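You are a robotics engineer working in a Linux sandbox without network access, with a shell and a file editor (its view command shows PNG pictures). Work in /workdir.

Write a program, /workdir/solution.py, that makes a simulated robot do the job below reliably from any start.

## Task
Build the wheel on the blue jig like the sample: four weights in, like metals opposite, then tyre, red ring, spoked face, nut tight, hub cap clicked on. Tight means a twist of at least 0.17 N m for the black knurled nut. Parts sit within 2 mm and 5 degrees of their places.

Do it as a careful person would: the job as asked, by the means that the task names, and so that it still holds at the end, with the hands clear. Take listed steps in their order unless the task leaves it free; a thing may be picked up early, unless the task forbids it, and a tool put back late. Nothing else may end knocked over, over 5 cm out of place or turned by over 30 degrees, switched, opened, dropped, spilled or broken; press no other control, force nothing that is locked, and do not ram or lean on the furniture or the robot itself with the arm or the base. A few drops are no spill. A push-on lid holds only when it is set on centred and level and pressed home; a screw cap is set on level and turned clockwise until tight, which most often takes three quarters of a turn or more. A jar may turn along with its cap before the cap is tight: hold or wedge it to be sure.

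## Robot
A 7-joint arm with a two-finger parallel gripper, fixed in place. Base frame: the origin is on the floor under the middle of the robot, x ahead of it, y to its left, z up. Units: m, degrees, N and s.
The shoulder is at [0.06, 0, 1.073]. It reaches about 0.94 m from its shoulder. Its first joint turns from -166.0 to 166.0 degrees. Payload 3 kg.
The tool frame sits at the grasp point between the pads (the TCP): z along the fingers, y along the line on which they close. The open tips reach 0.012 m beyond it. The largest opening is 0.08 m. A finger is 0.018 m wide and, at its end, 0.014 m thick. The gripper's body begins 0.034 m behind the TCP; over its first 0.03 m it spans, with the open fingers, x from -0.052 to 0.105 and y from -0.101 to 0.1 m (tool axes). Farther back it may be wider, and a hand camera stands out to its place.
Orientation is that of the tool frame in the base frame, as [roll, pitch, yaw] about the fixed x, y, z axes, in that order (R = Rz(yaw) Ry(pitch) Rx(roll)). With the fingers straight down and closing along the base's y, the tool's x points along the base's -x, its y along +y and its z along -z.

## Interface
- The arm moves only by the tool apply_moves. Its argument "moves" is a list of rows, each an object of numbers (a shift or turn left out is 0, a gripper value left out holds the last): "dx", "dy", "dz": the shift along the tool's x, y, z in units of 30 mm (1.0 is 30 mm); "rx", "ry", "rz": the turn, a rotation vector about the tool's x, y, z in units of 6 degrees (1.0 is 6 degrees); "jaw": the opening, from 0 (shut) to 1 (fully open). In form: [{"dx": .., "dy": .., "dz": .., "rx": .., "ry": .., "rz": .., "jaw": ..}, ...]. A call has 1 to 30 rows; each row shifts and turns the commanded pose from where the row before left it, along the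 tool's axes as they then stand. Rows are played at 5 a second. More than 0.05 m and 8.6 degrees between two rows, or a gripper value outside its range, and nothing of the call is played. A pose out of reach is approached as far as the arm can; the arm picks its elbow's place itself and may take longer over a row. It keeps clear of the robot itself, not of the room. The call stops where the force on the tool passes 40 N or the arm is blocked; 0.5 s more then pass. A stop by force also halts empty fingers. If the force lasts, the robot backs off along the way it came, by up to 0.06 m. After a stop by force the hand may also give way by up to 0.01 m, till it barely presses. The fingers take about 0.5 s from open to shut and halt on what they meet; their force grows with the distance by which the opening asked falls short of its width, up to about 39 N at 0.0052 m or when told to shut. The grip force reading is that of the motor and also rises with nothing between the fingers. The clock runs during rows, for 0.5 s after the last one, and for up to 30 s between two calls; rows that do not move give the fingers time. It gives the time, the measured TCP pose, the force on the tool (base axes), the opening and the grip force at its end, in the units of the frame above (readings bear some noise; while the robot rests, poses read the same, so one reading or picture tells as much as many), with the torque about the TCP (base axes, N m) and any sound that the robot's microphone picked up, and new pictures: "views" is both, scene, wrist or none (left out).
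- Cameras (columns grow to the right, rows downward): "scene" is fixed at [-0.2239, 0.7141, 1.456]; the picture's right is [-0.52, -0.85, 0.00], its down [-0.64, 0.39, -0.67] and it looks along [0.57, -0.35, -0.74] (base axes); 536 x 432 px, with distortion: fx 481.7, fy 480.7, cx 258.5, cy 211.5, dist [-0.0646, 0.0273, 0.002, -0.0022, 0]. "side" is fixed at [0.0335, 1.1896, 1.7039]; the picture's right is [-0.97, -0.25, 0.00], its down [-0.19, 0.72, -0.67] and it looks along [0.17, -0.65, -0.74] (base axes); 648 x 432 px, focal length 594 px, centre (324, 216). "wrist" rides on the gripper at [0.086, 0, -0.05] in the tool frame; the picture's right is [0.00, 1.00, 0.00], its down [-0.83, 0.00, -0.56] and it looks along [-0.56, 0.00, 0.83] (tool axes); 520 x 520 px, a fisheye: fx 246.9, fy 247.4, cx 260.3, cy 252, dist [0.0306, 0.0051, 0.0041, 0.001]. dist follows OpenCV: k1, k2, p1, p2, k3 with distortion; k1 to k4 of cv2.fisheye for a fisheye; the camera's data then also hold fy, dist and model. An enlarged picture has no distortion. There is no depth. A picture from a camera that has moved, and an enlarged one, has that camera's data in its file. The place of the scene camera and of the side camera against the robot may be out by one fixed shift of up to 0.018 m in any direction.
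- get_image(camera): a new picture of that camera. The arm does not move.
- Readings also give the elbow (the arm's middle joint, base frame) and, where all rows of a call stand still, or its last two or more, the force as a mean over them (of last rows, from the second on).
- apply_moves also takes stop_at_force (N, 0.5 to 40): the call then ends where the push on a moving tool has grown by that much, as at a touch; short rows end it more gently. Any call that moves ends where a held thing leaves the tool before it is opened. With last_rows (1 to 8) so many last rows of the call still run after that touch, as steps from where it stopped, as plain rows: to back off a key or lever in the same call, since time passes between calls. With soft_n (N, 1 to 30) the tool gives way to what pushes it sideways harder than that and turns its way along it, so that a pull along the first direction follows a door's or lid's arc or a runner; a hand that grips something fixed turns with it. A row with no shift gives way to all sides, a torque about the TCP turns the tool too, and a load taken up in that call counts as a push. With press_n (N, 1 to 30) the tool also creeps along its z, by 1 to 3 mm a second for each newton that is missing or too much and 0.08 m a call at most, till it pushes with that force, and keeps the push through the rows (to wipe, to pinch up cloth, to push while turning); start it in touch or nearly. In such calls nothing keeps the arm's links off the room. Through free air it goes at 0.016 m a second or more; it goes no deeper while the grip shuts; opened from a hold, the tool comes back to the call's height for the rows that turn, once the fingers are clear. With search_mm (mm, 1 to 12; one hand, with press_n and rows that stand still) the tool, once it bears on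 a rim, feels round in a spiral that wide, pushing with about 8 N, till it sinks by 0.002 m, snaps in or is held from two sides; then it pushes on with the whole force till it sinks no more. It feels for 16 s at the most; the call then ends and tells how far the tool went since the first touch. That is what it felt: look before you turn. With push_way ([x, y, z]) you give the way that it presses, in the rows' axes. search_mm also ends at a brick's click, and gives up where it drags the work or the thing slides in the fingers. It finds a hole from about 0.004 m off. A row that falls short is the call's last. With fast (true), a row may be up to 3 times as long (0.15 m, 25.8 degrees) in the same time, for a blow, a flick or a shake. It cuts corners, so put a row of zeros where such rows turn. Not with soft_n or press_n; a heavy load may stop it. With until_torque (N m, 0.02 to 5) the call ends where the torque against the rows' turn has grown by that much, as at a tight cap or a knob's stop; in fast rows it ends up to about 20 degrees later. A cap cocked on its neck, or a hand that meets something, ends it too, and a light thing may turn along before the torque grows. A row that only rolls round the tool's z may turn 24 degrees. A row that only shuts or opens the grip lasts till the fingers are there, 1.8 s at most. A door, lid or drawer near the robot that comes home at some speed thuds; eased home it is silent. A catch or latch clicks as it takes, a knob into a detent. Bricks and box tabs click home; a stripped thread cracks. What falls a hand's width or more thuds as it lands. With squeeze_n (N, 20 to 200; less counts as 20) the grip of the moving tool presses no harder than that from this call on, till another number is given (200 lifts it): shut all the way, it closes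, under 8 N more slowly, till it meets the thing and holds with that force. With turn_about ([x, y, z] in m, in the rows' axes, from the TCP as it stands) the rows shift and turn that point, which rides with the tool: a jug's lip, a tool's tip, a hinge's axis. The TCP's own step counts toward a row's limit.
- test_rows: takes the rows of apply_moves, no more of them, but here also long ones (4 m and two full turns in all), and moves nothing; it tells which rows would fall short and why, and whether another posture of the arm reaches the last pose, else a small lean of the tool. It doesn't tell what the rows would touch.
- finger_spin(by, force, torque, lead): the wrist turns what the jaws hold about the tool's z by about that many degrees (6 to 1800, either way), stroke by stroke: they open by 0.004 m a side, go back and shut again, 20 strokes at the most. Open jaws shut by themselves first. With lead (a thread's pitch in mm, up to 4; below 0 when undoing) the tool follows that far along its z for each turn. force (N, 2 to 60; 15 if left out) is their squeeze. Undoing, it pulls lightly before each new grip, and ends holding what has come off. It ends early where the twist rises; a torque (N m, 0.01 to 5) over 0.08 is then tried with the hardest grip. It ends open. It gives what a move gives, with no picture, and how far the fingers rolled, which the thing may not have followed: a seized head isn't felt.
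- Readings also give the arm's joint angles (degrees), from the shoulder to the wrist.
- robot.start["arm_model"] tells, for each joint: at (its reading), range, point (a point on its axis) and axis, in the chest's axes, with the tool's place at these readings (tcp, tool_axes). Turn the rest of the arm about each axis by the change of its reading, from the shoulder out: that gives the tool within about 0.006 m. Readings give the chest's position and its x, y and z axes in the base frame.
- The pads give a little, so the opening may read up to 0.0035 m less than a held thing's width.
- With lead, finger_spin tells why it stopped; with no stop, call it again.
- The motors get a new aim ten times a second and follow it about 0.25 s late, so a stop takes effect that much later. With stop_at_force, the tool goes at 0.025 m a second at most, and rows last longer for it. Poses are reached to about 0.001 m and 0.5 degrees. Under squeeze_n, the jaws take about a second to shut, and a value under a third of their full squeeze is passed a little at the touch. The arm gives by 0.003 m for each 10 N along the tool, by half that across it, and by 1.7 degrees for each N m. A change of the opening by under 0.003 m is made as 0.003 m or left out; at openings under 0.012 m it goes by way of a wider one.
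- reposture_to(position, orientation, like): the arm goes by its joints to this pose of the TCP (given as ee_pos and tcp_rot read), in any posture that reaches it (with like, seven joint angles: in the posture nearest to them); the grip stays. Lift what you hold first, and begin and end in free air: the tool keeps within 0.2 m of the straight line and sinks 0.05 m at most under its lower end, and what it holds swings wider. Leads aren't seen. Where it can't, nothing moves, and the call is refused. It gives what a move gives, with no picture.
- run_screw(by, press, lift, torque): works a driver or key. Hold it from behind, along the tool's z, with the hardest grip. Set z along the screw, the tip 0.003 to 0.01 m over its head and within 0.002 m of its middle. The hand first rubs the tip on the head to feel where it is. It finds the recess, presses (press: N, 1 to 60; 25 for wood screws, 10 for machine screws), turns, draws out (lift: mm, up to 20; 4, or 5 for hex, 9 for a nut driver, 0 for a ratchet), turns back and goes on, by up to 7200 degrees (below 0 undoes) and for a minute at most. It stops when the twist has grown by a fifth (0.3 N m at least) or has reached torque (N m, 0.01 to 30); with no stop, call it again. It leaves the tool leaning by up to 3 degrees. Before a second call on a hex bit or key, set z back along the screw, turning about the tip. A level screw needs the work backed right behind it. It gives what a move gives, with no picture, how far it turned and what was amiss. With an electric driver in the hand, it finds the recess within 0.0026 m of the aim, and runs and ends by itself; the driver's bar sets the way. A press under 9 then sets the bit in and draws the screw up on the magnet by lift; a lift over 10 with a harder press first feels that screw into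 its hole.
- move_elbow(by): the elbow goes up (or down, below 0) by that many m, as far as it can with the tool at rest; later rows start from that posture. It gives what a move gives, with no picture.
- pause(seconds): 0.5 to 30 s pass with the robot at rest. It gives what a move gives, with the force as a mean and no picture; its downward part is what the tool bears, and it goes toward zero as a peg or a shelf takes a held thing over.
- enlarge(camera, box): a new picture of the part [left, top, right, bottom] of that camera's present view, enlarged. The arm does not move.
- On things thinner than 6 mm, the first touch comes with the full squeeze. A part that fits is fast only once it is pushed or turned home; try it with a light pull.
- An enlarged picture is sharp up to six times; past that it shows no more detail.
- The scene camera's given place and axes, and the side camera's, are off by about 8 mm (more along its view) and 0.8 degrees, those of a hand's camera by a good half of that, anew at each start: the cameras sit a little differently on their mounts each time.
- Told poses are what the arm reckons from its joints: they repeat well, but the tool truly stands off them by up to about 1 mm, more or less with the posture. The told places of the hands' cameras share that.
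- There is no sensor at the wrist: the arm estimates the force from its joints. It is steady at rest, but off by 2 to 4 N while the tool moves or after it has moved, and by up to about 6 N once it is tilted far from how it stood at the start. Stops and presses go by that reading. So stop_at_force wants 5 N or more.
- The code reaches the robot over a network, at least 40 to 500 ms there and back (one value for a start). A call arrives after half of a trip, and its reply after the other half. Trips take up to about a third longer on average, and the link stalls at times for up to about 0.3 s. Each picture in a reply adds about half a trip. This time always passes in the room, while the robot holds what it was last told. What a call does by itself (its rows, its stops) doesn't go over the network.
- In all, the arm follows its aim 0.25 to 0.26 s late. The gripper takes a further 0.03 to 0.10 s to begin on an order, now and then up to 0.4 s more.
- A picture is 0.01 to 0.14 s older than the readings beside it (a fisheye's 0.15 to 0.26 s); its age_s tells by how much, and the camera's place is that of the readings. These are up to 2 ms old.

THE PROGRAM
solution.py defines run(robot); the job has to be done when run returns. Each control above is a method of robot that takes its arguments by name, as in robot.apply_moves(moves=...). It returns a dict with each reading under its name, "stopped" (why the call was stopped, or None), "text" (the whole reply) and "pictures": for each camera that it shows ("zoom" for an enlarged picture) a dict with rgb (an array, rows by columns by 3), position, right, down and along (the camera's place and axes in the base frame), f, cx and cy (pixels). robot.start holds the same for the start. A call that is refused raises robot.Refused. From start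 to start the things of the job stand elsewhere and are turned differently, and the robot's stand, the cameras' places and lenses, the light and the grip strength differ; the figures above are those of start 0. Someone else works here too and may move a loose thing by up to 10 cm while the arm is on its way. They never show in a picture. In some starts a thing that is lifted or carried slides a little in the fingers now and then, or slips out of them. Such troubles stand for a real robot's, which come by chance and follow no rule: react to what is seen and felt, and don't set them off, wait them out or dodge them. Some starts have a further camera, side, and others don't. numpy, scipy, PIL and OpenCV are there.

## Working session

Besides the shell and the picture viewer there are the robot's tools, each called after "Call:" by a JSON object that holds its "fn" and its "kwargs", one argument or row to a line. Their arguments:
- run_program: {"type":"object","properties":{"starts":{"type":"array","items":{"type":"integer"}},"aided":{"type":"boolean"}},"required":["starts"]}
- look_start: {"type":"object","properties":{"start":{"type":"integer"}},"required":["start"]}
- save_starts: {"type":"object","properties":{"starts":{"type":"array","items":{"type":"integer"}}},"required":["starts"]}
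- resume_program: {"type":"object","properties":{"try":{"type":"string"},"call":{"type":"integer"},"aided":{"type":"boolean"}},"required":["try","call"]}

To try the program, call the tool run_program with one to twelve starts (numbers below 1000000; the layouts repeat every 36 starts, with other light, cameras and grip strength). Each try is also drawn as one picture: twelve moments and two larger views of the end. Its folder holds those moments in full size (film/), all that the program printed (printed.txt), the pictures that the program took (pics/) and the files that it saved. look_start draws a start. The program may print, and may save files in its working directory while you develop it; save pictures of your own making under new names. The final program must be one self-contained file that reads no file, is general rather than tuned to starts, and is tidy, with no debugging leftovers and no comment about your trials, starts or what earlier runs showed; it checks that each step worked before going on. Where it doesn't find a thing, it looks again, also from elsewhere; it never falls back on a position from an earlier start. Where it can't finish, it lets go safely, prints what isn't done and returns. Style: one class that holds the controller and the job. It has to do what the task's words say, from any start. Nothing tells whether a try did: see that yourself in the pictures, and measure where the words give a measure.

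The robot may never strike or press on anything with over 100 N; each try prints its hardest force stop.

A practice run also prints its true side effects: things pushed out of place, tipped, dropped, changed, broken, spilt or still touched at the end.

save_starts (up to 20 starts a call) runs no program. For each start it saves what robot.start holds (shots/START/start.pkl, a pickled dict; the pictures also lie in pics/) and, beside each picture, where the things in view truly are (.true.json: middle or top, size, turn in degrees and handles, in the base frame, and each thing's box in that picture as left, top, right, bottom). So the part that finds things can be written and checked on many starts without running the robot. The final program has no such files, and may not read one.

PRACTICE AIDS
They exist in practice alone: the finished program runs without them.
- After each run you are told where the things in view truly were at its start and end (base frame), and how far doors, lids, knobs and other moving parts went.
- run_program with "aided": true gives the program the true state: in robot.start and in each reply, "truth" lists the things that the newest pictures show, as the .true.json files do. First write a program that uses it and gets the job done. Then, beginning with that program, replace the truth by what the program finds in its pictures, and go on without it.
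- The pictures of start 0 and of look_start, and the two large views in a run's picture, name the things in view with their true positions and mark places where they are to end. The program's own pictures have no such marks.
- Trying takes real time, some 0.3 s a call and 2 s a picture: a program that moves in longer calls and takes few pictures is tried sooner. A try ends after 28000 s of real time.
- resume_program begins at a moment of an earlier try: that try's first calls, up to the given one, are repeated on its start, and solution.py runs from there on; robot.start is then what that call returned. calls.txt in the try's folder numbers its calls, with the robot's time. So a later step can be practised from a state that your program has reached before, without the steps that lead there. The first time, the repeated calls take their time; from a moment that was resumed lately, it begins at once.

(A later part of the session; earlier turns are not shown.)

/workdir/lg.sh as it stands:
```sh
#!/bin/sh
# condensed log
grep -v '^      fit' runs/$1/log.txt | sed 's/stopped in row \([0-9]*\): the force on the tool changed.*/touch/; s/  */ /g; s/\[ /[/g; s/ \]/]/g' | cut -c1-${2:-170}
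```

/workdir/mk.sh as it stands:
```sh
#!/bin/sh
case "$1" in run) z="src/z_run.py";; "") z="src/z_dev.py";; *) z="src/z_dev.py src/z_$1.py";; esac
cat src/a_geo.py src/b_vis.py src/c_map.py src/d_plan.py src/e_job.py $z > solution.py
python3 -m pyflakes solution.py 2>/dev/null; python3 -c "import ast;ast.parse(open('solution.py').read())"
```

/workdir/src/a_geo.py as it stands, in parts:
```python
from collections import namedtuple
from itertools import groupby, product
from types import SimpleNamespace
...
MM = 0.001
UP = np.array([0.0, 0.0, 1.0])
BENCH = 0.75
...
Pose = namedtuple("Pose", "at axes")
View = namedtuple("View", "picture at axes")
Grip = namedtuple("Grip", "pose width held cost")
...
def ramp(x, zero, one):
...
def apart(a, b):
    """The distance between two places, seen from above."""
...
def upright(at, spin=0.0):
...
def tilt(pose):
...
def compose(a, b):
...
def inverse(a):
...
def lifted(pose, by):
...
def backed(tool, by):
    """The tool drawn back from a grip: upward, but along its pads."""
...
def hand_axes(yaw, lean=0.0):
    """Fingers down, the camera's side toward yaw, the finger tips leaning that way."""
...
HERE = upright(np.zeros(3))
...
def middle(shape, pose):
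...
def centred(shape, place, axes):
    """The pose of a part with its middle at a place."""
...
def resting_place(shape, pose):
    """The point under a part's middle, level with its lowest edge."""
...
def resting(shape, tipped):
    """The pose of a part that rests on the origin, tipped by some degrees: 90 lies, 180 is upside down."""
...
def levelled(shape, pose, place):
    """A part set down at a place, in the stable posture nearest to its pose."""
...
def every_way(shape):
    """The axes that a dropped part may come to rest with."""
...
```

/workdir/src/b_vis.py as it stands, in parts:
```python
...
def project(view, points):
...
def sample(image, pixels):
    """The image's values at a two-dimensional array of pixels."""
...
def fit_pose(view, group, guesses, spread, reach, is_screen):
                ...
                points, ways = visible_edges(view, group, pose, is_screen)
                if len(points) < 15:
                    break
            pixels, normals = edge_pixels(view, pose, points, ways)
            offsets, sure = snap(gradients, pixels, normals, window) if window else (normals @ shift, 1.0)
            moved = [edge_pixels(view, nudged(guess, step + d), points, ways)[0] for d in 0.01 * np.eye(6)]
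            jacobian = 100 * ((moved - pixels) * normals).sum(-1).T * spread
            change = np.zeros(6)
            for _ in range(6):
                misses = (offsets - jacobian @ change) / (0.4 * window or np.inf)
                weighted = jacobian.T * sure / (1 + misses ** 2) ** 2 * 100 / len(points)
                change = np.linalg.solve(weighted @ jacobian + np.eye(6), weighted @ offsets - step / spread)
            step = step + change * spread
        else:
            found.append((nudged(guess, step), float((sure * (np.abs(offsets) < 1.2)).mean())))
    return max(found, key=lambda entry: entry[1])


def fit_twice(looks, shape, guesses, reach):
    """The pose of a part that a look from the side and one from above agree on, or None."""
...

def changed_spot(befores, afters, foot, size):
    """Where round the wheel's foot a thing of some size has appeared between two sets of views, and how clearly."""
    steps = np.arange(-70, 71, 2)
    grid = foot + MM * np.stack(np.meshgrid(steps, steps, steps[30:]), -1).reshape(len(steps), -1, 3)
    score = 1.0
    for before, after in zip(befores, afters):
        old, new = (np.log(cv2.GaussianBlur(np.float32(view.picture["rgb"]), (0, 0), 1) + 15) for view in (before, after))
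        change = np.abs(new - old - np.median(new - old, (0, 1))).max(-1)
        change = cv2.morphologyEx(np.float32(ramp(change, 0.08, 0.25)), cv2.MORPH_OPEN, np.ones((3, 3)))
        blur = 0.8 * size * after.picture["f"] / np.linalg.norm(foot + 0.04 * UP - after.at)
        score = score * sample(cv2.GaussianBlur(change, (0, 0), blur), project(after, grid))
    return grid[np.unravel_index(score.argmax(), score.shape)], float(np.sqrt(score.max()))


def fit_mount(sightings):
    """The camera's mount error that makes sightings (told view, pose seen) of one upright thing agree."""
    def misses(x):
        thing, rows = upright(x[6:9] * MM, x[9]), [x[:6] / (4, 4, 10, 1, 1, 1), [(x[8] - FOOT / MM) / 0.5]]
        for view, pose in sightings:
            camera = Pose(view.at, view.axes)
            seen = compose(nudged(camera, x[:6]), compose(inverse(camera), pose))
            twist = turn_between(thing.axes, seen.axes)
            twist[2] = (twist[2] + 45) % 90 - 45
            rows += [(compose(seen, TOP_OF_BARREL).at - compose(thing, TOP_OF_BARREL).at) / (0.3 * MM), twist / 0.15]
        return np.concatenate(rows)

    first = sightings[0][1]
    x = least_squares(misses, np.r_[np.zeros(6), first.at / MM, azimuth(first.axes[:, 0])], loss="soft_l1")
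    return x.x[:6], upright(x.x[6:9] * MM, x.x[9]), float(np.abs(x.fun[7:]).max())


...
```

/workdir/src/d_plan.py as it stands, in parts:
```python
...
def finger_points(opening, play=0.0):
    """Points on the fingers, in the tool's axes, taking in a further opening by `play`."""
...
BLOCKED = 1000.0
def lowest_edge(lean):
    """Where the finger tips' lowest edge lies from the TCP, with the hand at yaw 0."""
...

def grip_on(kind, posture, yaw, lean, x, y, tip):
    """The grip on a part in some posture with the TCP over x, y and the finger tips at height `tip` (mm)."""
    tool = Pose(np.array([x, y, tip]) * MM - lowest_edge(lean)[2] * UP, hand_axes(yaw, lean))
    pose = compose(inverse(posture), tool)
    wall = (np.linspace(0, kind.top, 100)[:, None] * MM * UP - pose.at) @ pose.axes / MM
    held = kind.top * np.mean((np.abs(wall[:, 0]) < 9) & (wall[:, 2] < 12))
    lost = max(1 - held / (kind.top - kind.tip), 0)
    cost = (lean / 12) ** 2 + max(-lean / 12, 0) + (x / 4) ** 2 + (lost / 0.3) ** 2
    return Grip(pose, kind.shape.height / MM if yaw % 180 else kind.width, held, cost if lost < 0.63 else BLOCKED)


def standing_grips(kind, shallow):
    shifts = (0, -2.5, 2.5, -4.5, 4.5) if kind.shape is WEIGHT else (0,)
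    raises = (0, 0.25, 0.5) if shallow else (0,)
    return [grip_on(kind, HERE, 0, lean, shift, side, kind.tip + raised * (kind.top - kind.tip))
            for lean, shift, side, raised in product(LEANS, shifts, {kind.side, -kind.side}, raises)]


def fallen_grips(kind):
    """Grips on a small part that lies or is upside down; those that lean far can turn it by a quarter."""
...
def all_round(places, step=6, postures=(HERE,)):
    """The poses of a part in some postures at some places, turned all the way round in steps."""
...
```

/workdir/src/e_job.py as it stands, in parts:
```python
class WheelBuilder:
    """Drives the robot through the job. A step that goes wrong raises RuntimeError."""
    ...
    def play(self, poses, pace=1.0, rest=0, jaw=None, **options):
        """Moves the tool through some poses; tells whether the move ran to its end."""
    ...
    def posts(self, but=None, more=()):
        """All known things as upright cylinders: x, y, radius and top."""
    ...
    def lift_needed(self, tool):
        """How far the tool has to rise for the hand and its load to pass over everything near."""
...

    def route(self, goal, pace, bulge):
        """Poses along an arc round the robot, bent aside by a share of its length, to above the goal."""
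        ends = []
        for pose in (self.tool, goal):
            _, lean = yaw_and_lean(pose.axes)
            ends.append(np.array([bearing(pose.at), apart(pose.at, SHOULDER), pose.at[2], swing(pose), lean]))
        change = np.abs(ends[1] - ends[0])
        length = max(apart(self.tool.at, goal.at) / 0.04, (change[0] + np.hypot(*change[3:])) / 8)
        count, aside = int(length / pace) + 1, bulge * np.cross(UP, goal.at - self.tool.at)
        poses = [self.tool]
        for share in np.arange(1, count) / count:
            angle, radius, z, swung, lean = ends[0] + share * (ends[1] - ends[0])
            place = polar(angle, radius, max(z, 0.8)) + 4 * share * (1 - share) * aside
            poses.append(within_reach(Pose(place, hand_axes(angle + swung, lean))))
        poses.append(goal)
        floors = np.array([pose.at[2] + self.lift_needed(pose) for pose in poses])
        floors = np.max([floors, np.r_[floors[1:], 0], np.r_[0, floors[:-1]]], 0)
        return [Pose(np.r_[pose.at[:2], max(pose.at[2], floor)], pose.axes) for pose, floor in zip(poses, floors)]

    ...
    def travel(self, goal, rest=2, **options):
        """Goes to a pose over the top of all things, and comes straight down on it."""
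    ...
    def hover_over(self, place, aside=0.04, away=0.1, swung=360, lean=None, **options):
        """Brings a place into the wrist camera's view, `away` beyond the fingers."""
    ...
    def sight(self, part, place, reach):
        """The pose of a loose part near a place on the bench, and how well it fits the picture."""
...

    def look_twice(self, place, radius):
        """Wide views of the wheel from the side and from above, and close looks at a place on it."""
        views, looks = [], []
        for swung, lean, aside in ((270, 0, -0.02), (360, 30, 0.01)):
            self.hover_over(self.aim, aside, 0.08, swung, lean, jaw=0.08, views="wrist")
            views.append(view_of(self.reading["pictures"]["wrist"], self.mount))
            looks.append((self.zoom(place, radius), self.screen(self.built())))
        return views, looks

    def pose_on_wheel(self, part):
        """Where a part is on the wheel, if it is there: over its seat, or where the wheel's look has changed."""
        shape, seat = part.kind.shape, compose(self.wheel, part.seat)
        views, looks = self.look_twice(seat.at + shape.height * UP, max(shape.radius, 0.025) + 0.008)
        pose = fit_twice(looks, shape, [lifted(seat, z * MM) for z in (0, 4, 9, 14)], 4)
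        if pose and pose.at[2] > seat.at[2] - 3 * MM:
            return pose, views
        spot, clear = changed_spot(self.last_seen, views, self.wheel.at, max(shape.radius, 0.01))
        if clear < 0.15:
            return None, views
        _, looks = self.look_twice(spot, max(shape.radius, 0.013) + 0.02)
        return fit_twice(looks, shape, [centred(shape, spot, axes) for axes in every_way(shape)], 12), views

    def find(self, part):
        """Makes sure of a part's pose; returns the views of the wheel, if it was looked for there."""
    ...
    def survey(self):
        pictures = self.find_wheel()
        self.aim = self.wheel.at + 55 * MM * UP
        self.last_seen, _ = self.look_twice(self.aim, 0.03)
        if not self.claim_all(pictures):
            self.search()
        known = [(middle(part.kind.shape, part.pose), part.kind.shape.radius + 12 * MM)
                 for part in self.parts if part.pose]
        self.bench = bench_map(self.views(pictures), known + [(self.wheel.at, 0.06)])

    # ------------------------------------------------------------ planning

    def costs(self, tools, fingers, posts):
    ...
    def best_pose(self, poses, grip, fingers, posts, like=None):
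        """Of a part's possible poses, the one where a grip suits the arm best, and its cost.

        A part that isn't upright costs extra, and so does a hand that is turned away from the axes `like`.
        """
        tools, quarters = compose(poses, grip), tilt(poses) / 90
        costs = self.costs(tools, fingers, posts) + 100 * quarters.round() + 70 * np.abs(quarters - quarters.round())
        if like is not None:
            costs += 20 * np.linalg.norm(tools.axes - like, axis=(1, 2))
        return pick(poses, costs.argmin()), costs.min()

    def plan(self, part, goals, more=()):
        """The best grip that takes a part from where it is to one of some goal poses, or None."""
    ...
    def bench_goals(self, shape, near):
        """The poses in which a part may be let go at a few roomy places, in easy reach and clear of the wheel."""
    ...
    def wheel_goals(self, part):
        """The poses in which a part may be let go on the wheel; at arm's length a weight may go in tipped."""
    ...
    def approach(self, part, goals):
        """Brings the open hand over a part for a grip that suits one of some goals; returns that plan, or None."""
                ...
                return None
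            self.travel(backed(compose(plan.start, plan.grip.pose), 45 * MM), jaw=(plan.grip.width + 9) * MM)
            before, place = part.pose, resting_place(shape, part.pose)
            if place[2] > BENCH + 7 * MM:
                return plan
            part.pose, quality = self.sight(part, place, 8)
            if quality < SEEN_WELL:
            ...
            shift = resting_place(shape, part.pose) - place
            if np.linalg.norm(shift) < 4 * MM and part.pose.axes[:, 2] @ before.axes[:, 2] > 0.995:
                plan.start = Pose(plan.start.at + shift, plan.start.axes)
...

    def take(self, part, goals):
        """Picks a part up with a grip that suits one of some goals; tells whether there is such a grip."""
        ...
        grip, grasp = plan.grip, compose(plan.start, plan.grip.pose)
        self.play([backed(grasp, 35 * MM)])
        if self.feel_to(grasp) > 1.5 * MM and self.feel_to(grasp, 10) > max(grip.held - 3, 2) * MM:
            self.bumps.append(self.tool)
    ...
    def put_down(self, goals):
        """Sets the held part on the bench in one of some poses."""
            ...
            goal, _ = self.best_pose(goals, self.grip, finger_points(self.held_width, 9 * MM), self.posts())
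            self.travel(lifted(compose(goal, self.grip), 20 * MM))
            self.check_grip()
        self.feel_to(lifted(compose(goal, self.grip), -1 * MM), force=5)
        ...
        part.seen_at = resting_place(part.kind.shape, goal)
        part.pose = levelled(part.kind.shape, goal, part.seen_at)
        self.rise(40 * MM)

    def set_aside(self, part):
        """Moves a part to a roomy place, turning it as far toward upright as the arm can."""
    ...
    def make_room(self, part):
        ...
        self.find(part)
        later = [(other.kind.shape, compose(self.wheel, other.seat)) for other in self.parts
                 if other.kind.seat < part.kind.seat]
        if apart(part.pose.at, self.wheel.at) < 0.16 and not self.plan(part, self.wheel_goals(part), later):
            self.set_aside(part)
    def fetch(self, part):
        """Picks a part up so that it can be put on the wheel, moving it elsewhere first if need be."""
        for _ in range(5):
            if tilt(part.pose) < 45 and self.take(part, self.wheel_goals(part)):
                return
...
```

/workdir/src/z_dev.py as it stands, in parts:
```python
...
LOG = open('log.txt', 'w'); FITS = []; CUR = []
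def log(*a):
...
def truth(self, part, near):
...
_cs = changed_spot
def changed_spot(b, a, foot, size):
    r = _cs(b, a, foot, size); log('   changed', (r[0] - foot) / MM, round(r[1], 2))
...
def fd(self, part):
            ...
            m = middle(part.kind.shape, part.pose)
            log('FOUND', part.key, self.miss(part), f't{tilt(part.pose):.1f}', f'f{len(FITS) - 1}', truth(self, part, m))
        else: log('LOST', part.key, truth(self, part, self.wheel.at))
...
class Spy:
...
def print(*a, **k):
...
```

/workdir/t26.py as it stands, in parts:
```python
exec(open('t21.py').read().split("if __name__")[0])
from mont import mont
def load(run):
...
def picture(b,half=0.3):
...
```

View /workdir/tmp/m.png

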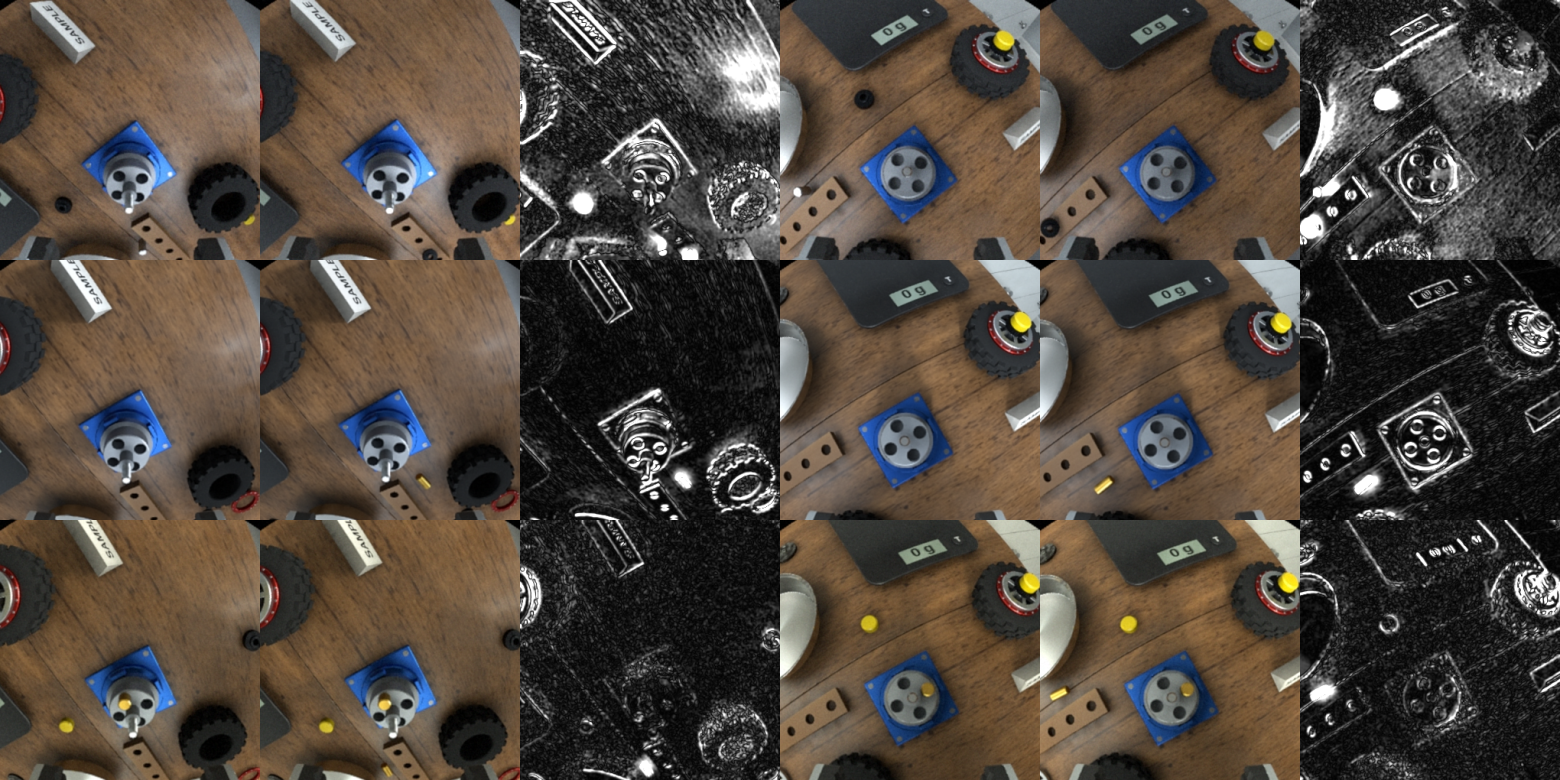

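```bash
cd /workdir && cat > ed.py <<'E'
class F:
    def __init__(s,p): s.p='src/'+p+'.py'; s.s=open(s.p).read()
    def sub(s,old,new):
        assert s.s.count(old)==1,(s.s.count(old),old[:70]); s.s=s.s.replace(old,new); open(s.p,'w').write(s.s)
    def between(s,a,b,new):
        i=s.s.index(a); j=s.s.index(b,i); s.s=s.s[:i]+new+s.s[j:]; open(s.p,'w').write(s.s)
A,B,C,D,E,Z=(F(n) for n in 'a_geo b_vis c_map d_plan e_job z_dev'.split())
E
python3 - <<'X'
from ed import *
B.between('def changed_spot(','def fit_mount(','''def changed_spot(befores, afters, foot, size):
    """Where on the wheel a thing of some size has appeared between two sets of views, and how clearly."""
    steps, hub, score = np.arange(-46, 47, 2), foot + 0.03 * UP, 1.0
    grid = foot + MM * np.stack(np.meshgrid(steps, steps, steps + 40), -1).reshape(len(steps), -1, 3)
    for before, after in zip(befores, afters):
        old, new = (np.log(cv2.GaussianBlur(np.float32(view.picture["rgb"]), (0, 0), 1) + 15) for view in (before, after))
        old = np.roll(old, np.int32(np.round(project(after, hub) - project(before, hub))), (1, 0))
        old += np.median(new - old, (0, 1))
        change = np.maximum(new - cv2.dilate(old, np.ones((5, 5))), cv2.erode(old, np.ones((5, 5))) - new).max(-1)
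        blur = 0.8 * size * after.picture["f"] / np.linalg.norm(hub - after.at)
        score = score * sample(cv2.GaussianBlur(np.float32(ramp(change, 0.05, 0.15)), (0, 0), blur), project(after, grid))
    return grid[np.unravel_index(score.argmax(), score.shape)], float(np.sqrt(score.max()))


''')
D.between('def grip_on(','def standing_grips(','''def grip_on(kind, posture, yaw, lean, x, y, tip):
    """The grip on a part in some posture with the TCP over x, y and the finger tips at height `tip` (mm)."""
    tool = Pose(np.array([x, y, tip]) * MM - lowest_edge(lean)[2] * UP, hand_axes(yaw, lean))
    pose = compose(inverse(posture), tool)
    wall = (np.linspace(0, kind.top, 100)[:, None] * MM * UP - pose.at) @ pose.axes / MM
    held = kind.top * np.mean((np.abs(wall[:, 0]) < 9) & (wall[:, 2] < 12))
    lost = max(1 - held / (kind.top - kind.tip), 0)
    awkward = (lean / 12) ** 2 + max(-lean / 12, 0) + (x / 4) ** 2
    cost = awkward * (1 if posture is HERE else 0.2) + (lost / 0.3) ** 2
    return Grip(pose, kind.shape.height / MM if yaw % 180 else kind.width, held, cost if lost < 0.63 else BLOCKED)


''')
E.sub('100 * quarters.round()','28 * quarters.round()')
E.sub('''    def route(self, goal, pace, bulge):''','''    def over(self, tool):
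        """The pose from which the tool can feel its way down to a pose near the bench."""
        return backed(tool, max(self.lift_needed(tool), 45 * MM))

    def route(self, goal, pace, bulge):''')
E.sub('''            self.travel(backed(compose(plan.start, plan.grip.pose), 45 * MM), jaw=(plan.grip.width + 9) * MM)
            before, place = part.pose, resting_place(shape, part.pose)
            if place[2] > BENCH + 7 * MM:
                return plan
''','''            self.travel(self.over(compose(plan.start, plan.grip.pose)), jaw=(plan.grip.width + 9) * MM)
            place = resting_place(shape, part.pose)
            if tilt(part.pose) > 1 or place[2] > BENCH + 7 * MM:
                return plan
''')
E.sub('''< 4 * MM and part.pose.axes[:, 2] @ before.axes[:, 2] > 0.995:''','''< 4 * MM and tilt(part.pose) < 1:''')
E.sub('''        self.play([backed(grasp, 35 * MM)])
''','')
E.sub('''            self.travel(lifted(compose(goal, self.grip), 20 * MM))
''','''            self.travel(self.over(compose(goal, self.grip)))
''')
E.sub('''        part.pose = levelled(part.kind.shape, goal, part.seen_at)
''','''        part.pose = upright(part.seen_at) if tilt(goal) < 45 else None
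''')
E.sub('''        for _ in range(5):
            if tilt(part.pose) < 45 and''','''        for _ in range(6):
            self.find(part)
            if tilt(part.pose) < 45 and''')
E.sub('''        later = [(other.kind.shape, compose(self.wheel, other.seat)) for other in self.parts
                 if other.kind.seat < part.kind.seat]
        if apart(part.pose.at, self.wheel.at) < 0.16 and not self.plan(part, self.wheel_goals(part), later):''','''        earlier = [(other.kind.shape, compose(self.wheel, other.seat))
                   for other in takewhile(lambda other: other is not part, self.parts)]
        if apart(part.pose.at, self.wheel.at) < 0.16 and not self.plan(part, self.wheel_goals(part), earlier):''')
A.sub('groupby, product','groupby, product, takewhile')
E.sub('''    def look_twice(self, place, radius):
        """Wide views of the wheel from the side and from above, and close looks at a place on it."""''','''    def look_twice(self, aim, place, radius):
        """Wide views of a point from the side and from above, and close looks at a place near it."""''')
E.sub('self.hover_over(self.aim, aside','self.hover_over(aim, aside')
E.sub('self.look_twice(seat.at','self.look_twice(self.aim, seat.at')
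E.sub('self.look_twice(spot,','self.look_twice(self.aim, spot,')
E.sub('''        self.aim = self.wheel.at + 55 * MM * UP
        self.last_seen, _ = self.look_twice(self.aim, 0.03)
''','')
E.sub('''known + [(self.wheel.at, 0.06)])
''','''known + [(self.wheel.at, 0.06)])
        self.aim = self.wheel.at + 55 * MM * UP
        self.last_seen, _ = self.look_twice(self.aim, self.aim, 0.03)
''')
X
cat > t30.py <<'E'
exec(open('t26.py').read().rsplit('\nif __name__')[0])
for f in sys.argv[1:]:
    b,a,foot,size=pickle.load(open(f,'rb')); b=[View(*v) for v in b]; a=[View(*v) for v in a]
    s,c=changed_spot(b,a,foot,size); print(f,np.round((s-foot)/MM),round(c,2))
E
python3 t30.py runs/023*/ch*.pkl
cat > src/z_flip.py <<'E'


_sg = standing_grips
def run(robot):
    global standing_grips
    b = WheelBuilder(Spy(robot)); CUR.append(b)
    try:
        b.survey()
        for part in b.parts[7:]:
            shape = part.kind.shape
            b.set_aside(part)
            for tips in ((0,), (82, 90), (172, 180, 188), (90, 98), (0, -8, 8)):
                if tips != (0,):
                    standing_grips = lambda kind, shallow: fallen_grips(kind)
                    g = b.bench_goals(shape, part.pose.at); spots = g.at[::7 * 24]
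                    goals = all_round([np.r_[p[:2], BENCH] for p in spots], 15, [resting(shape, t) for t in tips])
                    if not b.take(part, goals): log('no plan'); break
                    goal, _ = b.best_pose(goals, b.grip, finger_points(b.held_width, 9 * MM), b.posts())
                    b.put_down(goals); standing_grips = _sg
                    part.pose = levelled(shape, goal, part.seen_at)
                aim = middle(shape, part.pose)
                b.hover_over(aim); s, q = b.sight(part, resting_place(shape, part.pose), 14)
                views, looks = b.look_twice(aim, aim, 0.033)
                pose = fit_twice(looks, shape, [centred(shape, aim, axes) for axes in every_way(shape)], 12)
                log('STATE', part.key, tips, truth(b, part, aim), 'fit', pose and (round(tilt(pose)), (middle(shape, pose) - aim) / MM), f'f{len(FITS) - 1}')
                pickle.dump(dict(key=part.key, tip=tips[0], pose=tuple(part.pose), views=[tuple(v) for v, _ in looks]), open(f'state{len(FITS):03d}.pkl', 'wb'))
    except Exception: traceback.print_exc(file=LOG); print(traceback.format_exc()[-400:])
E
sh mk.sh flip
```

```text
runs/023_start111/ch016.pkl [-46. -12.  40.] 0.16
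runs/023_start112/ch027.pkl [-46.  36.  76.] 0.02
runs/023_start69/ch031.pkl [46. 34. 72.] 0.23
runs/023_start69/ch046.pkl [46. 30. 78.] 0.3
runs/023_start69/ch060.pkl [46. 28. 78.] 0.32
runs/023_start69/ch074.pkl [46. 28. 80.] 0.34
```

Call:
{"fn": "run_program", "kwargs": {
  "starts": [72,113,115],
  "aided": true
}}

```text
start 72: the program ran to its end; ended at 117 s after 72 calls; force stops 0; side effects: none; picture: runs/024_start72/film.png
truly, at the start (base frame, m): brass wheel weight middle [0.173, 0.458, 0.763], turned -21.0 degrees; brass wheel weight middle [0.138, 0.459, 0.763], turned -23.0 degrees; steel wheel weight middle [0.09, 0.588, 0.763], turned 64.0 degrees; steel wheel weight middle [0.076, 0.662, 0.763], turned -133.0 degrees; knobbly crawler tyre middle [0.269, 0.558, 0.768], turned 152.0 degrees; red bead ring middle [0.124, 0.526, 0.754], turned 13.0 degrees; spoked wheel face middle [0.149, 0.605, 0.754], turned 4.0 degrees; black knurled nut middle [0.396, 0.509, 0.757], turned 124.0 degrees; yellow hub cap middle [0.43, 0.441, 0.755], turned -138.0 degrees
truly, at the end (base frame, m): brass wheel weight middle [0.173, 0.458, 0.763], turned -21.0 degrees; brass wheel weight middle [0.138, 0.459, 0.763], turned -23.0 degrees; steel wheel weight middle [0.09, 0.588, 0.763], turned 64.0 degrees; steel wheel weight middle [0.076, 0.662, 0.763], turned -133.0 degrees; knobbly crawler tyre middle [0.269, 0.558, 0.768], turned 152.0 degrees; red bead ring middle [0.124, 0.526, 0.754], turned 13.0 degrees; spoked wheel face middle [0.149, 0.605, 0.754], turned 4.0 degrees; black knurled nut middle [0.557, 0.518, 0.757], turned -105.0 degrees; yellow hub cap middle [0.43, 0.441, 0.755], turned -138.0 degrees; sample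 sign middle [0.56, 0.575, 0.763], turned 0.0 degrees; finished sample wheel middle [0.56, 0.67, 0.788], turned 0.0 degrees; grey rim barrel middle [0.395, 0.62, 0.799], turned 0.0 degrees; parts scale tare button middle [0.555, 0.784, 0.769], slid to -0.0 (shut 0.0, open 0.002); wooden weight block middle [0.257, 0.658, 0.756], turned 0.0 degrees; parts scale middle [0.5, 0.87, 0.759], turned 0.0 degrees; steel parts dish middle [0.28, 0.785, 0.771], turned 0.0 degrees
truly, parts that move: brake knob turns from -120 (shut) to 120 (open) degrees: -0 at the start, -0 to -0 on the way, -0 at the end; top amber parts case right latch turns from 0 (shut) to 90 (open) degrees: -0 at the start, -0 to -0 on the way, -0 at the end; middle amber parts case right latch turns from 0 (shut) to 90 (open) degrees: -0 at the start, -0 to -0 on the way, -0 at the end; parts scale tare button slides from 0 (shut) to 2 (open) mm: -0 at the start, -0 to -0 on the way, -0 at the end
    self.travel(self.over(compose(goal, self.grip)))
    ~~~~~~~~~~~^^^^^^^^^^^^^^^^^^^^^^^^^^^^^^^^^^^^^
  File "solution.py", line 871, in travel
    arrived = self.play(poses[1:], pace, **({} if lower else dict(options, rest=rest)))
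  File "solution.py", line 785, in play
    raise RuntimeError(f"the {lost.kind.name} slipped out of the fingers")
RuntimeError: the nut slipped out of the fingers

start 113: the program ran to its end; ended at 321 s after 171 calls; force stops 0; side effects: none; picture: runs/024_start113/film.png
truly, at the start (base frame, m): brass wheel weight middle [0.133, 0.659, 0.763], turned -107.0 degrees; brass wheel weight middle [0.147, 0.6, 0.763], turned 162.0 degrees; steel wheel weight middle [0.305, 0.602, 0.763], turned -27.0 degrees; steel wheel weight middle [0.206, 0.605, 0.763], turned 177.0 degrees; knobbly crawler tyre middle [0.26, 0.688, 0.768], turned -3.0 degrees; red bead ring middle [0.039, 0.628, 0.754], turned -93.0 degrees; spoked wheel face middle [0.129, 0.713, 0.754], turned -179.0 degrees; black knurled nut middle [0.147, 0.784, 0.757], turned -44.0 degrees; yellow hub cap middle [0.44, 0.686, 0.755], turned 101.0 degrees
truly, at the end (base frame, m): brass wheel weight middle [0.133, 0.659, 0.763], turned -107.0 degrees; brass wheel weight middle [0.147, 0.6, 0.763], turned 162.0 degrees; steel wheel weight middle [0.305, 0.602, 0.763], turned -27.0 degrees; steel wheel weight middle [0.206, 0.605, 0.763], turned 177.0 degrees; knobbly crawler tyre middle [0.26, 0.688, 0.768], turned -3.0 degrees; red bead ring middle [0.039, 0.628, 0.754], turned -93.0 degrees; spoked wheel face middle [0.129, 0.713, 0.754], turned -179.0 degrees; black knurled nut middle [0.021, 0.76, 0.757], turned -45.0 degrees; yellow hub cap middle [0.348, 0.601, 0.76], turned 89.0 degrees; grey rim barrel middle [0.395, 0.77, 0.799], turned 0.0 degrees; wooden weight block middle [0.257, 0.808, 0.756], turned 0.0 degrees; sample sign middle [0.56, 0.725, 0.763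], turned 0.0 degrees; finished sample wheel middle [0.56, 0.82, 0.788], turned 0.0 degrees; steel parts dish middle [0.28, 0.935, 0.771], turned 0.0 degrees; fresh cell middle [0.098, 0.9, 0.759], turned 0.0 degrees; fresh cell middle [0.079, 0.9, 0.759], turned 0.0 degrees
truly, parts that move: brake knob turns from -120 (shut) to 120 (open) degrees: -0 at the start, -0 to -0 on the way, -0 at the end; steering rate knob turns from -120 (shut) to 120 (open) degrees: -0 at the start, -0 to -0 on the way, -0 at the end; throttle rate knob turns from -120 (shut) to 120 (open) degrees: -0 at the start, -0 to -0 on the way, -0 at the end; parts scale tare button slides from 0 (shut) to 2 (open) mm: -0 at the start, -0 to -0 on the way, -0 at the end; steering wheel turns from 0 (shut) to 35 (open) degrees: -0 at the start, -0 to -0 on the way, -0 at the end; servo spline turns from -60 (shut) to 60 (open) degrees: -0 at the start, -0 to -0 on the way, -0 at the end

start 115: the program ran to its end; ended at 140 s after 70 calls; force stops 0; side effects: none; picture: runs/024_start115/film.png
truly, at the start (base frame, m): brass wheel weight middle [0.262, 0.622, 0.763], turned -35.0 degrees; brass wheel weight middle [0.309, 0.514, 0.763], turned -66.0 degrees; steel wheel weight middle [0.153, 0.599, 0.763], turned -16.0 degrees; steel wheel weight middle [0.284, 0.711, 0.763], turned 2.0 degrees; knobbly crawler tyre middle [0.387, 0.562, 0.768], turned -7.0 degrees; red bead ring middle [0.232, 0.528, 0.754], turned 97.0 degrees; spoked wheel face middle [0.219, 0.688, 0.754], turned -47.0 degrees; black knurled nut middle [0.346, 0.659, 0.757], turned 2.0 degrees; yellow hub cap middle [0.408, 0.66, 0.755], turned 84.0 degrees
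truly, at the end (base frame, m): brass wheel weight middle [0.262, 0.622, 0.763], turned -35.0 degrees; brass wheel weight middle [0.309, 0.514, 0.763], turned -66.0 degrees; steel wheel weight middle [0.153, 0.599, 0.763], turned -16.0 degrees; steel wheel weight middle [0.284, 0.711, 0.763], turned 2.0 degrees; knobbly crawler tyre middle [0.387, 0.562, 0.768], turned -7.0 degrees; red bead ring middle [0.232, 0.528, 0.754], turned 97.0 degrees; spoked wheel face middle [0.219, 0.688, 0.754], turned -47.0 degrees; black knurled nut middle [0.06, 0.627, 0.757], turned 33.0 degrees; yellow hub cap middle [0.408, 0.66, 0.755], turned 84.0 degrees; fresh cell middle [0.141, 0.8, 0.759], turned 0.0 degrees; fresh cell middle [0.16, 0.8, 0.759], turned 0.0 degrees; cell tray middle [0.17, 0.8, 0.759], turned 0.0 degrees; fresh cell middle [0.179, 0.8, 0.759], turned 0.0 degrees; fresh cell middle [0.198, 0.8, 0.759], turned 0.0 degrees; wooden weight block middle [0.357, 0.708, 0.756], turned 0.0 degrees; transmitter middle [-0.17, 0.855, 0.846], turned -31.0 degrees
truly, parts that move: brake knob turns from -120 (shut) to 120 (open) degrees: -0 at the start, -0 to -0 on the way, -0 at the end; parts scale tare button slides from 0 (shut) to 2 (open) mm: -0 at the start, -0 to -0 on the way, -0 at the end
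goals)
  File "solution.py", line 1126, in approach
    self.travel(self.over(compose(plan.start, plan.grip.pose)), jaw=(plan.grip.width + 9) * MM)
    ~~~~~~~~~~~^^^^^^^^^^^^^^^^^^^^^^^^^^^^^^^^^^^^^^^^^^^^^^^^^^^^^^^^^^^^^^^^^^^^^^^^^^^^^^^^
  File "solution.py", line 875, in travel
    raise RuntimeError("the arm didn't get where it was sent")
RuntimeError: the arm didn't get where it was sent
```

```bash
cd /workdir; for s in 72 113 115; do echo == $s; sh lg.sh 024_start$s 170 | sed -n '/^wheel/,$p' | grep -v '^ *File\|^ *\^\|^ *~\|^ self\.\|^ r = \|^ return\|sight' | head -48; done; tail -3 runs/024_start115/calls.txt | cut -c1-300
```

```text
== 72
wheel [395.6 621. 766.1] 0.706 0
74s c47 > set_aside nut
 plan nut -> cost 1 w 24 held 5.8 lean 0>0 roll 0 sw 277>301 tilt 0>0
81s c52 > put_down 
 c58 {} at [578.1 493.7 765.7] F [-0.2, 1.2, 0.7] T [-0.08, 0.05, 0.06] w 0.0241 35.2 touch
STATE nut (0,) TRUE [182.4 -128. -9.1] t0 err [-0.3 1.9 -0.2] fit (1, array([0.5, -0.6, 0.1])) f19
 plan nut -> cost 46 w 24 held 7.5 lean 51>-31 roll 0 sw 101>298 tilt 0>82
112s c70 > put_down 
 c72 {} at [540.6 485.8 816.3] F [0.2, 1.4, 1.0] T [-0.15, 0.09, -0.04] w 0.0 27.5 stopped in row 17: the held thing left the tool; the commanded pose is now the measured
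Traceback (most recent call last):
RuntimeError: the nut slipped out of the fingers
PRINT self.travel(self.over(compose(goal, self.grip)))
 arrived = self.play(poses[1:], pace, **({} if lower else dict(options, rest=rest)))
 raise RuntimeError(f"the {lost.kind.name} slipped out of the fingers")
RuntimeError: the nut slipped out of the fingers

== 113
wheel [395.7 769.4 766.] 0.839 0
86s c47 > set_aside nut
 plan nut -> cost 1 w 24 held 5.8 lean 0>0 roll 0 sw 302>297 tilt 0>0
93s c51 > put_down 
STATE nut (0,) TRUE [-373.7 -9.4 -9.] t0 err [-0. -0.3 -0.2] fit (1, array([0.3, -0.1, 0.3])) f19
 plan nut -> cost 45 w 24 held 7.5 lean 51>-31 roll 0 sw 303>301 tilt 0>82
126s c69 > put_down 
 c75 {} at [-104.7 670.5 768.4] F [-0.1, -1.0, 1.8] T [0.33, 0.12, 0.17] w 0.0232 44.2 touch
STATE nut (82, 90) TRUE [-504.7 -103.4 -3.] t90 err [-1. -2.3 -1.] fit (89, array([2.1, 1.1, 0.6])) f25
 plan nut -> cost 99 w 24 held 10.0 lean -31>51 roll 0 sw 120>295 tilt 90>172
162s c86 > put_down 
 c92 {} at [-195.9 723.2 769.5] F [2.4, 1.7, 1.2] T [-0.16, 0.16, -0.01] w 0.0232 44.4 touch
STATE nut (172, 180, 188) TRUE [-590.7 -45.4 35.] t172 err [1. -0.3 -44.3] fit (179, array([-0.6, -0.7, -0.4])) f30
 plan nut -> cost 101 w 24 held 10.0 lean 51>-31 roll -0 sw 301>300 tilt 180>98
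196s c103 > put_down 
 GRIP moved True [-0.5 0.7 -2.9] 1.5 f31
 c109 {} at [-118.4 656.7 767.9] F [0.4, -0.2, 1.3] T [0.23, -0.04, 0.1] w 0.0235 44.0 touch
STATE nut (90, 98) TRUE [-517.7 -116.4 -3.] t90 err [-0. -1.3 -1.] fit (89, array([0.6, 0.5, 1.8])) f36
 plan nut -> cost 42 w 24 held 7.1 lean -31>51 roll 0 sw 119>303 tilt 90>8
232s c120 > put_down 
 c126 {} at [19. 759. 768.3] F [2.2, 1.7, 0.2] T [-0.11, 0.19, -0.11] w 0.0232 44.3 touch
STATE nut (0, -8, 8) TRUE [-374.7 -9.4 -9.] t0 err [1. -0.3 -0.2] fit (1, array([-0.2, -0.4, 0.1])) f41
255s c134 > set_aside cap
 plan cap -> cost 0 w 20 held 6.5 lean 0>0 roll 0 sw 292>302 tilt 0>0
271s c139 > put_down 
STATE cap (0,) TRUE [33.3 -177.4 -11.] t0 err [1. -0.3 0.5] fit (0, array([-0.3, 0.1, -0.4])) f47
 plan cap -> cost 46 w 20 held 4.6 lean 51>-31 roll 0 sw 302>296 tilt 0>82
300s c157 > put_down 
 c163 {} at [355.5 604.5 767.4] F [0.5, -1.4, -0.5] T [0.26, 0.14, 0.23] w 0.0186 43.8 touch
STATE cap (82, 90) TRUE [-47.7 -168.4 -6.] t90 err [-2. 2.7 0.] fit (90, array([1.8, -3.5, 0.1])) f53
 plan cap -> None
no plan
== 115
wheel [494.2 669.5 765.9] 0.798 0
100s c51 > set_aside nut
 plan nut -> cost 1 w 24 held 5.8 lean 0>0 roll 0 sw 293>300 tilt 0>0
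108s c55 > put_down 
 c61 {} at [60.7 627.6 766.1] F [0.1, -0.7, -0.1] T [-0.05, -0.04, -0.11] w 0.0241 21.0 touch
STATE nut (0,) TRUE [-434.2 -42.5 -8.9] t0 err [-1.3 -0.2 -0.2] fit (0, array([1.2, -0.2, -0.1])) f23
 plan nut -> cost 45 w 24 held 7.5 lean 51>-31 roll 0 sw 300>295 tilt 0>82
Traceback (most recent call last):
RuntimeError: the arm didn't get where it was sent
PRINT goals)
 raise RuntimeError("the arm didn't get where it was sent")
RuntimeError: the arm didn't get where it was sent

68 129.8 s apply_moves
69 130.3 s enlarge
70 139.4 s apply_moves
```

```bash
cd /workdir && R=runs/024_start113; python3 mont.py tmp/m.png 4 390 $R/f051.jpg $R/f052.jpg $R/f053.jpg $R/f046.jpg $R/f029.jpg $R/f030.jpg $R/f024.jpg $R/f025.jpg; grep -A0 'fit \(18\|19\|24\|25\|29\|30\|35\|36\|46\|47\|52\|53\) ' $R/log.txt | cut -c1-30; cat > solution.py <<'E'
def run(robot):
    print(robot.start["text"][:900])
E
```

```text
      fit 18 q=0.56 n=269 d [ 
      fit 19 q=0.65 n=233 d [0
--
      fit 24 q=0.53 n=262 d [-
      fit 25 q=0.61 n=102 d [ 
--
      fit 29 q=0.41 n=148 d [ 
      fit 30 q=0.51 n=140 d [-
--
      fit 35 q=0.39 n=156 d [4
      fit 36 q=0.58 n=104 d [ 
--
      fit 46 q=0.87 n=152 d [-
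      fit 47 q=0.89 n=106 d [-
--
      fit 52 q=0.78 n=154 d [-
      fit 53 q=0.55 n=98 d [-0
```

View /workdir/tmp/m.png

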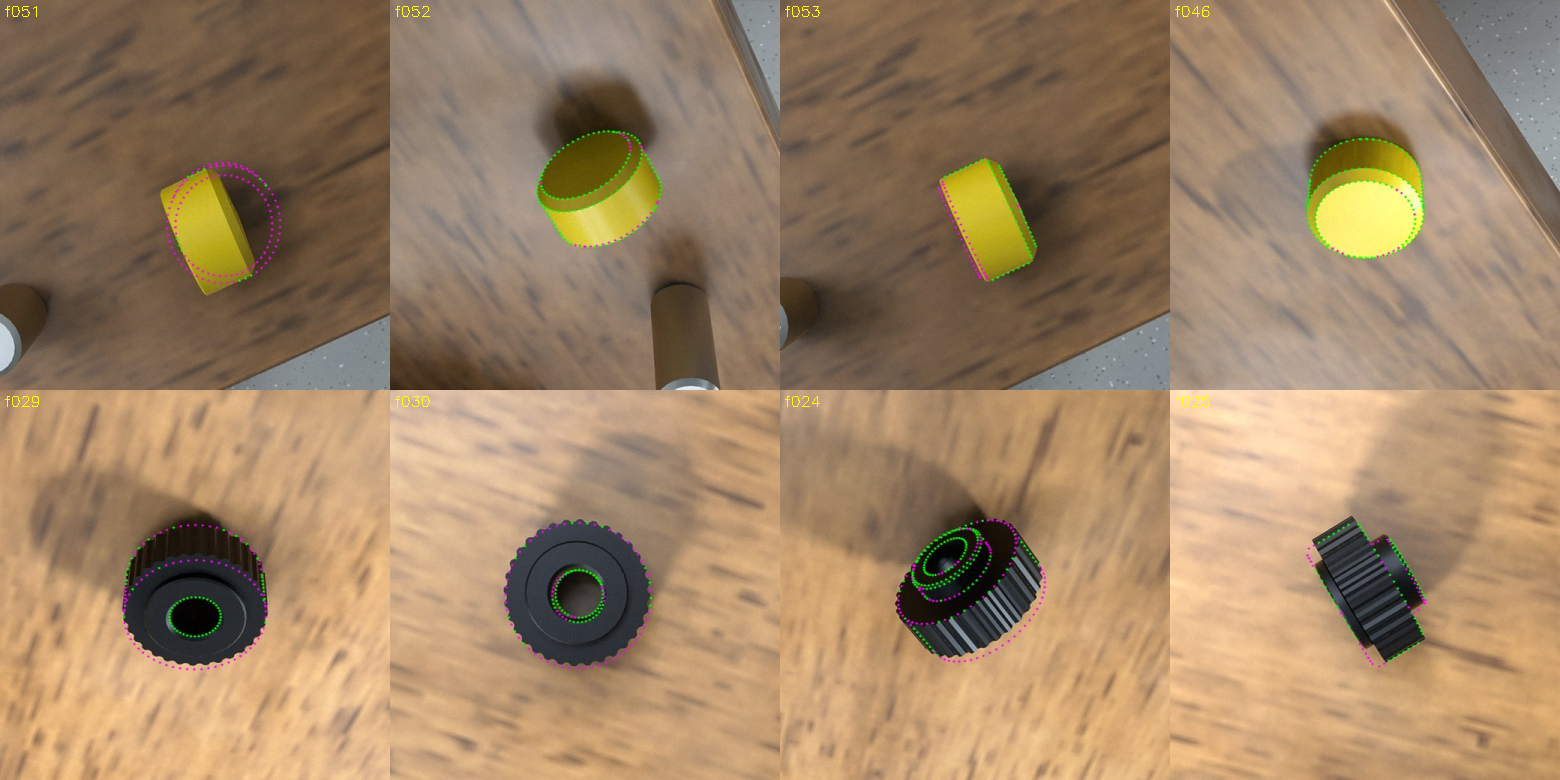

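Call:
{"fn": "resume_program", "kwargs": {
  "try": "runs/024_start115",
  "call": 70,
  "aided": true
}}

```text
start 115: the program ran to its end; ended at 140 s after 0 calls; force stops 0; side effects: none; picture: runs/025_start115/film.png
truly, at the start (base frame, m): brass wheel weight middle [0.262, 0.622, 0.763], turned -35.0 degrees; brass wheel weight middle [0.309, 0.514, 0.763], turned -66.0 degrees; steel wheel weight middle [0.153, 0.599, 0.763], turned -16.0 degrees; steel wheel weight middle [0.284, 0.711, 0.763], turned 2.0 degrees; knobbly crawler tyre middle [0.387, 0.562, 0.768], turned -7.0 degrees; red bead ring middle [0.232, 0.528, 0.754], turned 97.0 degrees; spoked wheel face middle [0.219, 0.688, 0.754], turned -47.0 degrees; black knurled nut middle [0.346, 0.659, 0.757], turned 2.0 degrees; yellow hub cap middle [0.408, 0.66, 0.755], turned 84.0 degrees
truly, at the end (base frame, m): brass wheel weight middle [0.262, 0.622, 0.763], turned -35.0 degrees; brass wheel weight middle [0.309, 0.514, 0.763], turned -66.0 degrees; steel wheel weight middle [0.153, 0.599, 0.763], turned -16.0 degrees; steel wheel weight middle [0.284, 0.711, 0.763], turned 2.0 degrees; knobbly crawler tyre middle [0.387, 0.562, 0.768], turned -7.0 degrees; red bead ring middle [0.232, 0.528, 0.754], turned 97.0 degrees; spoked wheel face middle [0.219, 0.688, 0.754], turned -47.0 degrees; black knurled nut middle [0.06, 0.627, 0.757], turned 33.0 degrees; yellow hub cap middle [0.408, 0.66, 0.755], turned 84.0 degrees; fresh cell middle [0.141, 0.8, 0.759], turned 0.0 degrees; fresh cell middle [0.16, 0.8, 0.759], turned 0.0 degrees; cell tray middle [0.17, 0.8, 0.759], turned 0.0 degrees; fresh cell middle [0.179, 0.8, 0.759], turned 0.0 degrees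; fresh cell middle [0.198, 0.8, 0.759], turned 0.0 degrees; wooden weight block middle [0.357, 0.708, 0.756], turned 0.0 degrees; transmitter middle [-0.17, 0.855, 0.846], turned -31.0 degrees
truly, parts that move: brake knob turns from -120 (shut) to 120 (open) degrees: -0 at the start, -0 to -0 on the way, -0 at the end; steering rate knob turns from -120 (shut) to 120 (open) degrees: -0 at the start, -0 to -0 on the way, -0 at the end; parts scale tare button slides from 0 (shut) to 2 (open) mm: -0 at the start, -0 to -0 on the way, -0 at the end
clock: 139.4
ee_pos: [0.0574, 0.5991, 0.8165]
tcp_rot: [-179.9, -39.3, 62.8]
ft_force: [1.6, -0.6, -0.8]
torque: [0.05, 0.06, 0.0]
grip_width: 0.0333
grip_force: 0.1
joint angles: [117.5, 39.5, -13.3, 125.5, 57.0, -22.7, -193.3]
elbow: [-0.0448, 0.2422, 1.2659]
out of reach, approached as far as the arm can: row 3 (row 3: the arm would meet the robot's body; short by 0.007 m and 10.0 degrees)
joints allow a turn about the tool's z of: [330.0, 0.0]
chest position: [0.0, 0.0, 1.073]
chest axes: [[1.0, 0.0, 0.0], [0.0, 1.0, 0.0], [0.0, 0.0, 1.0]]
```

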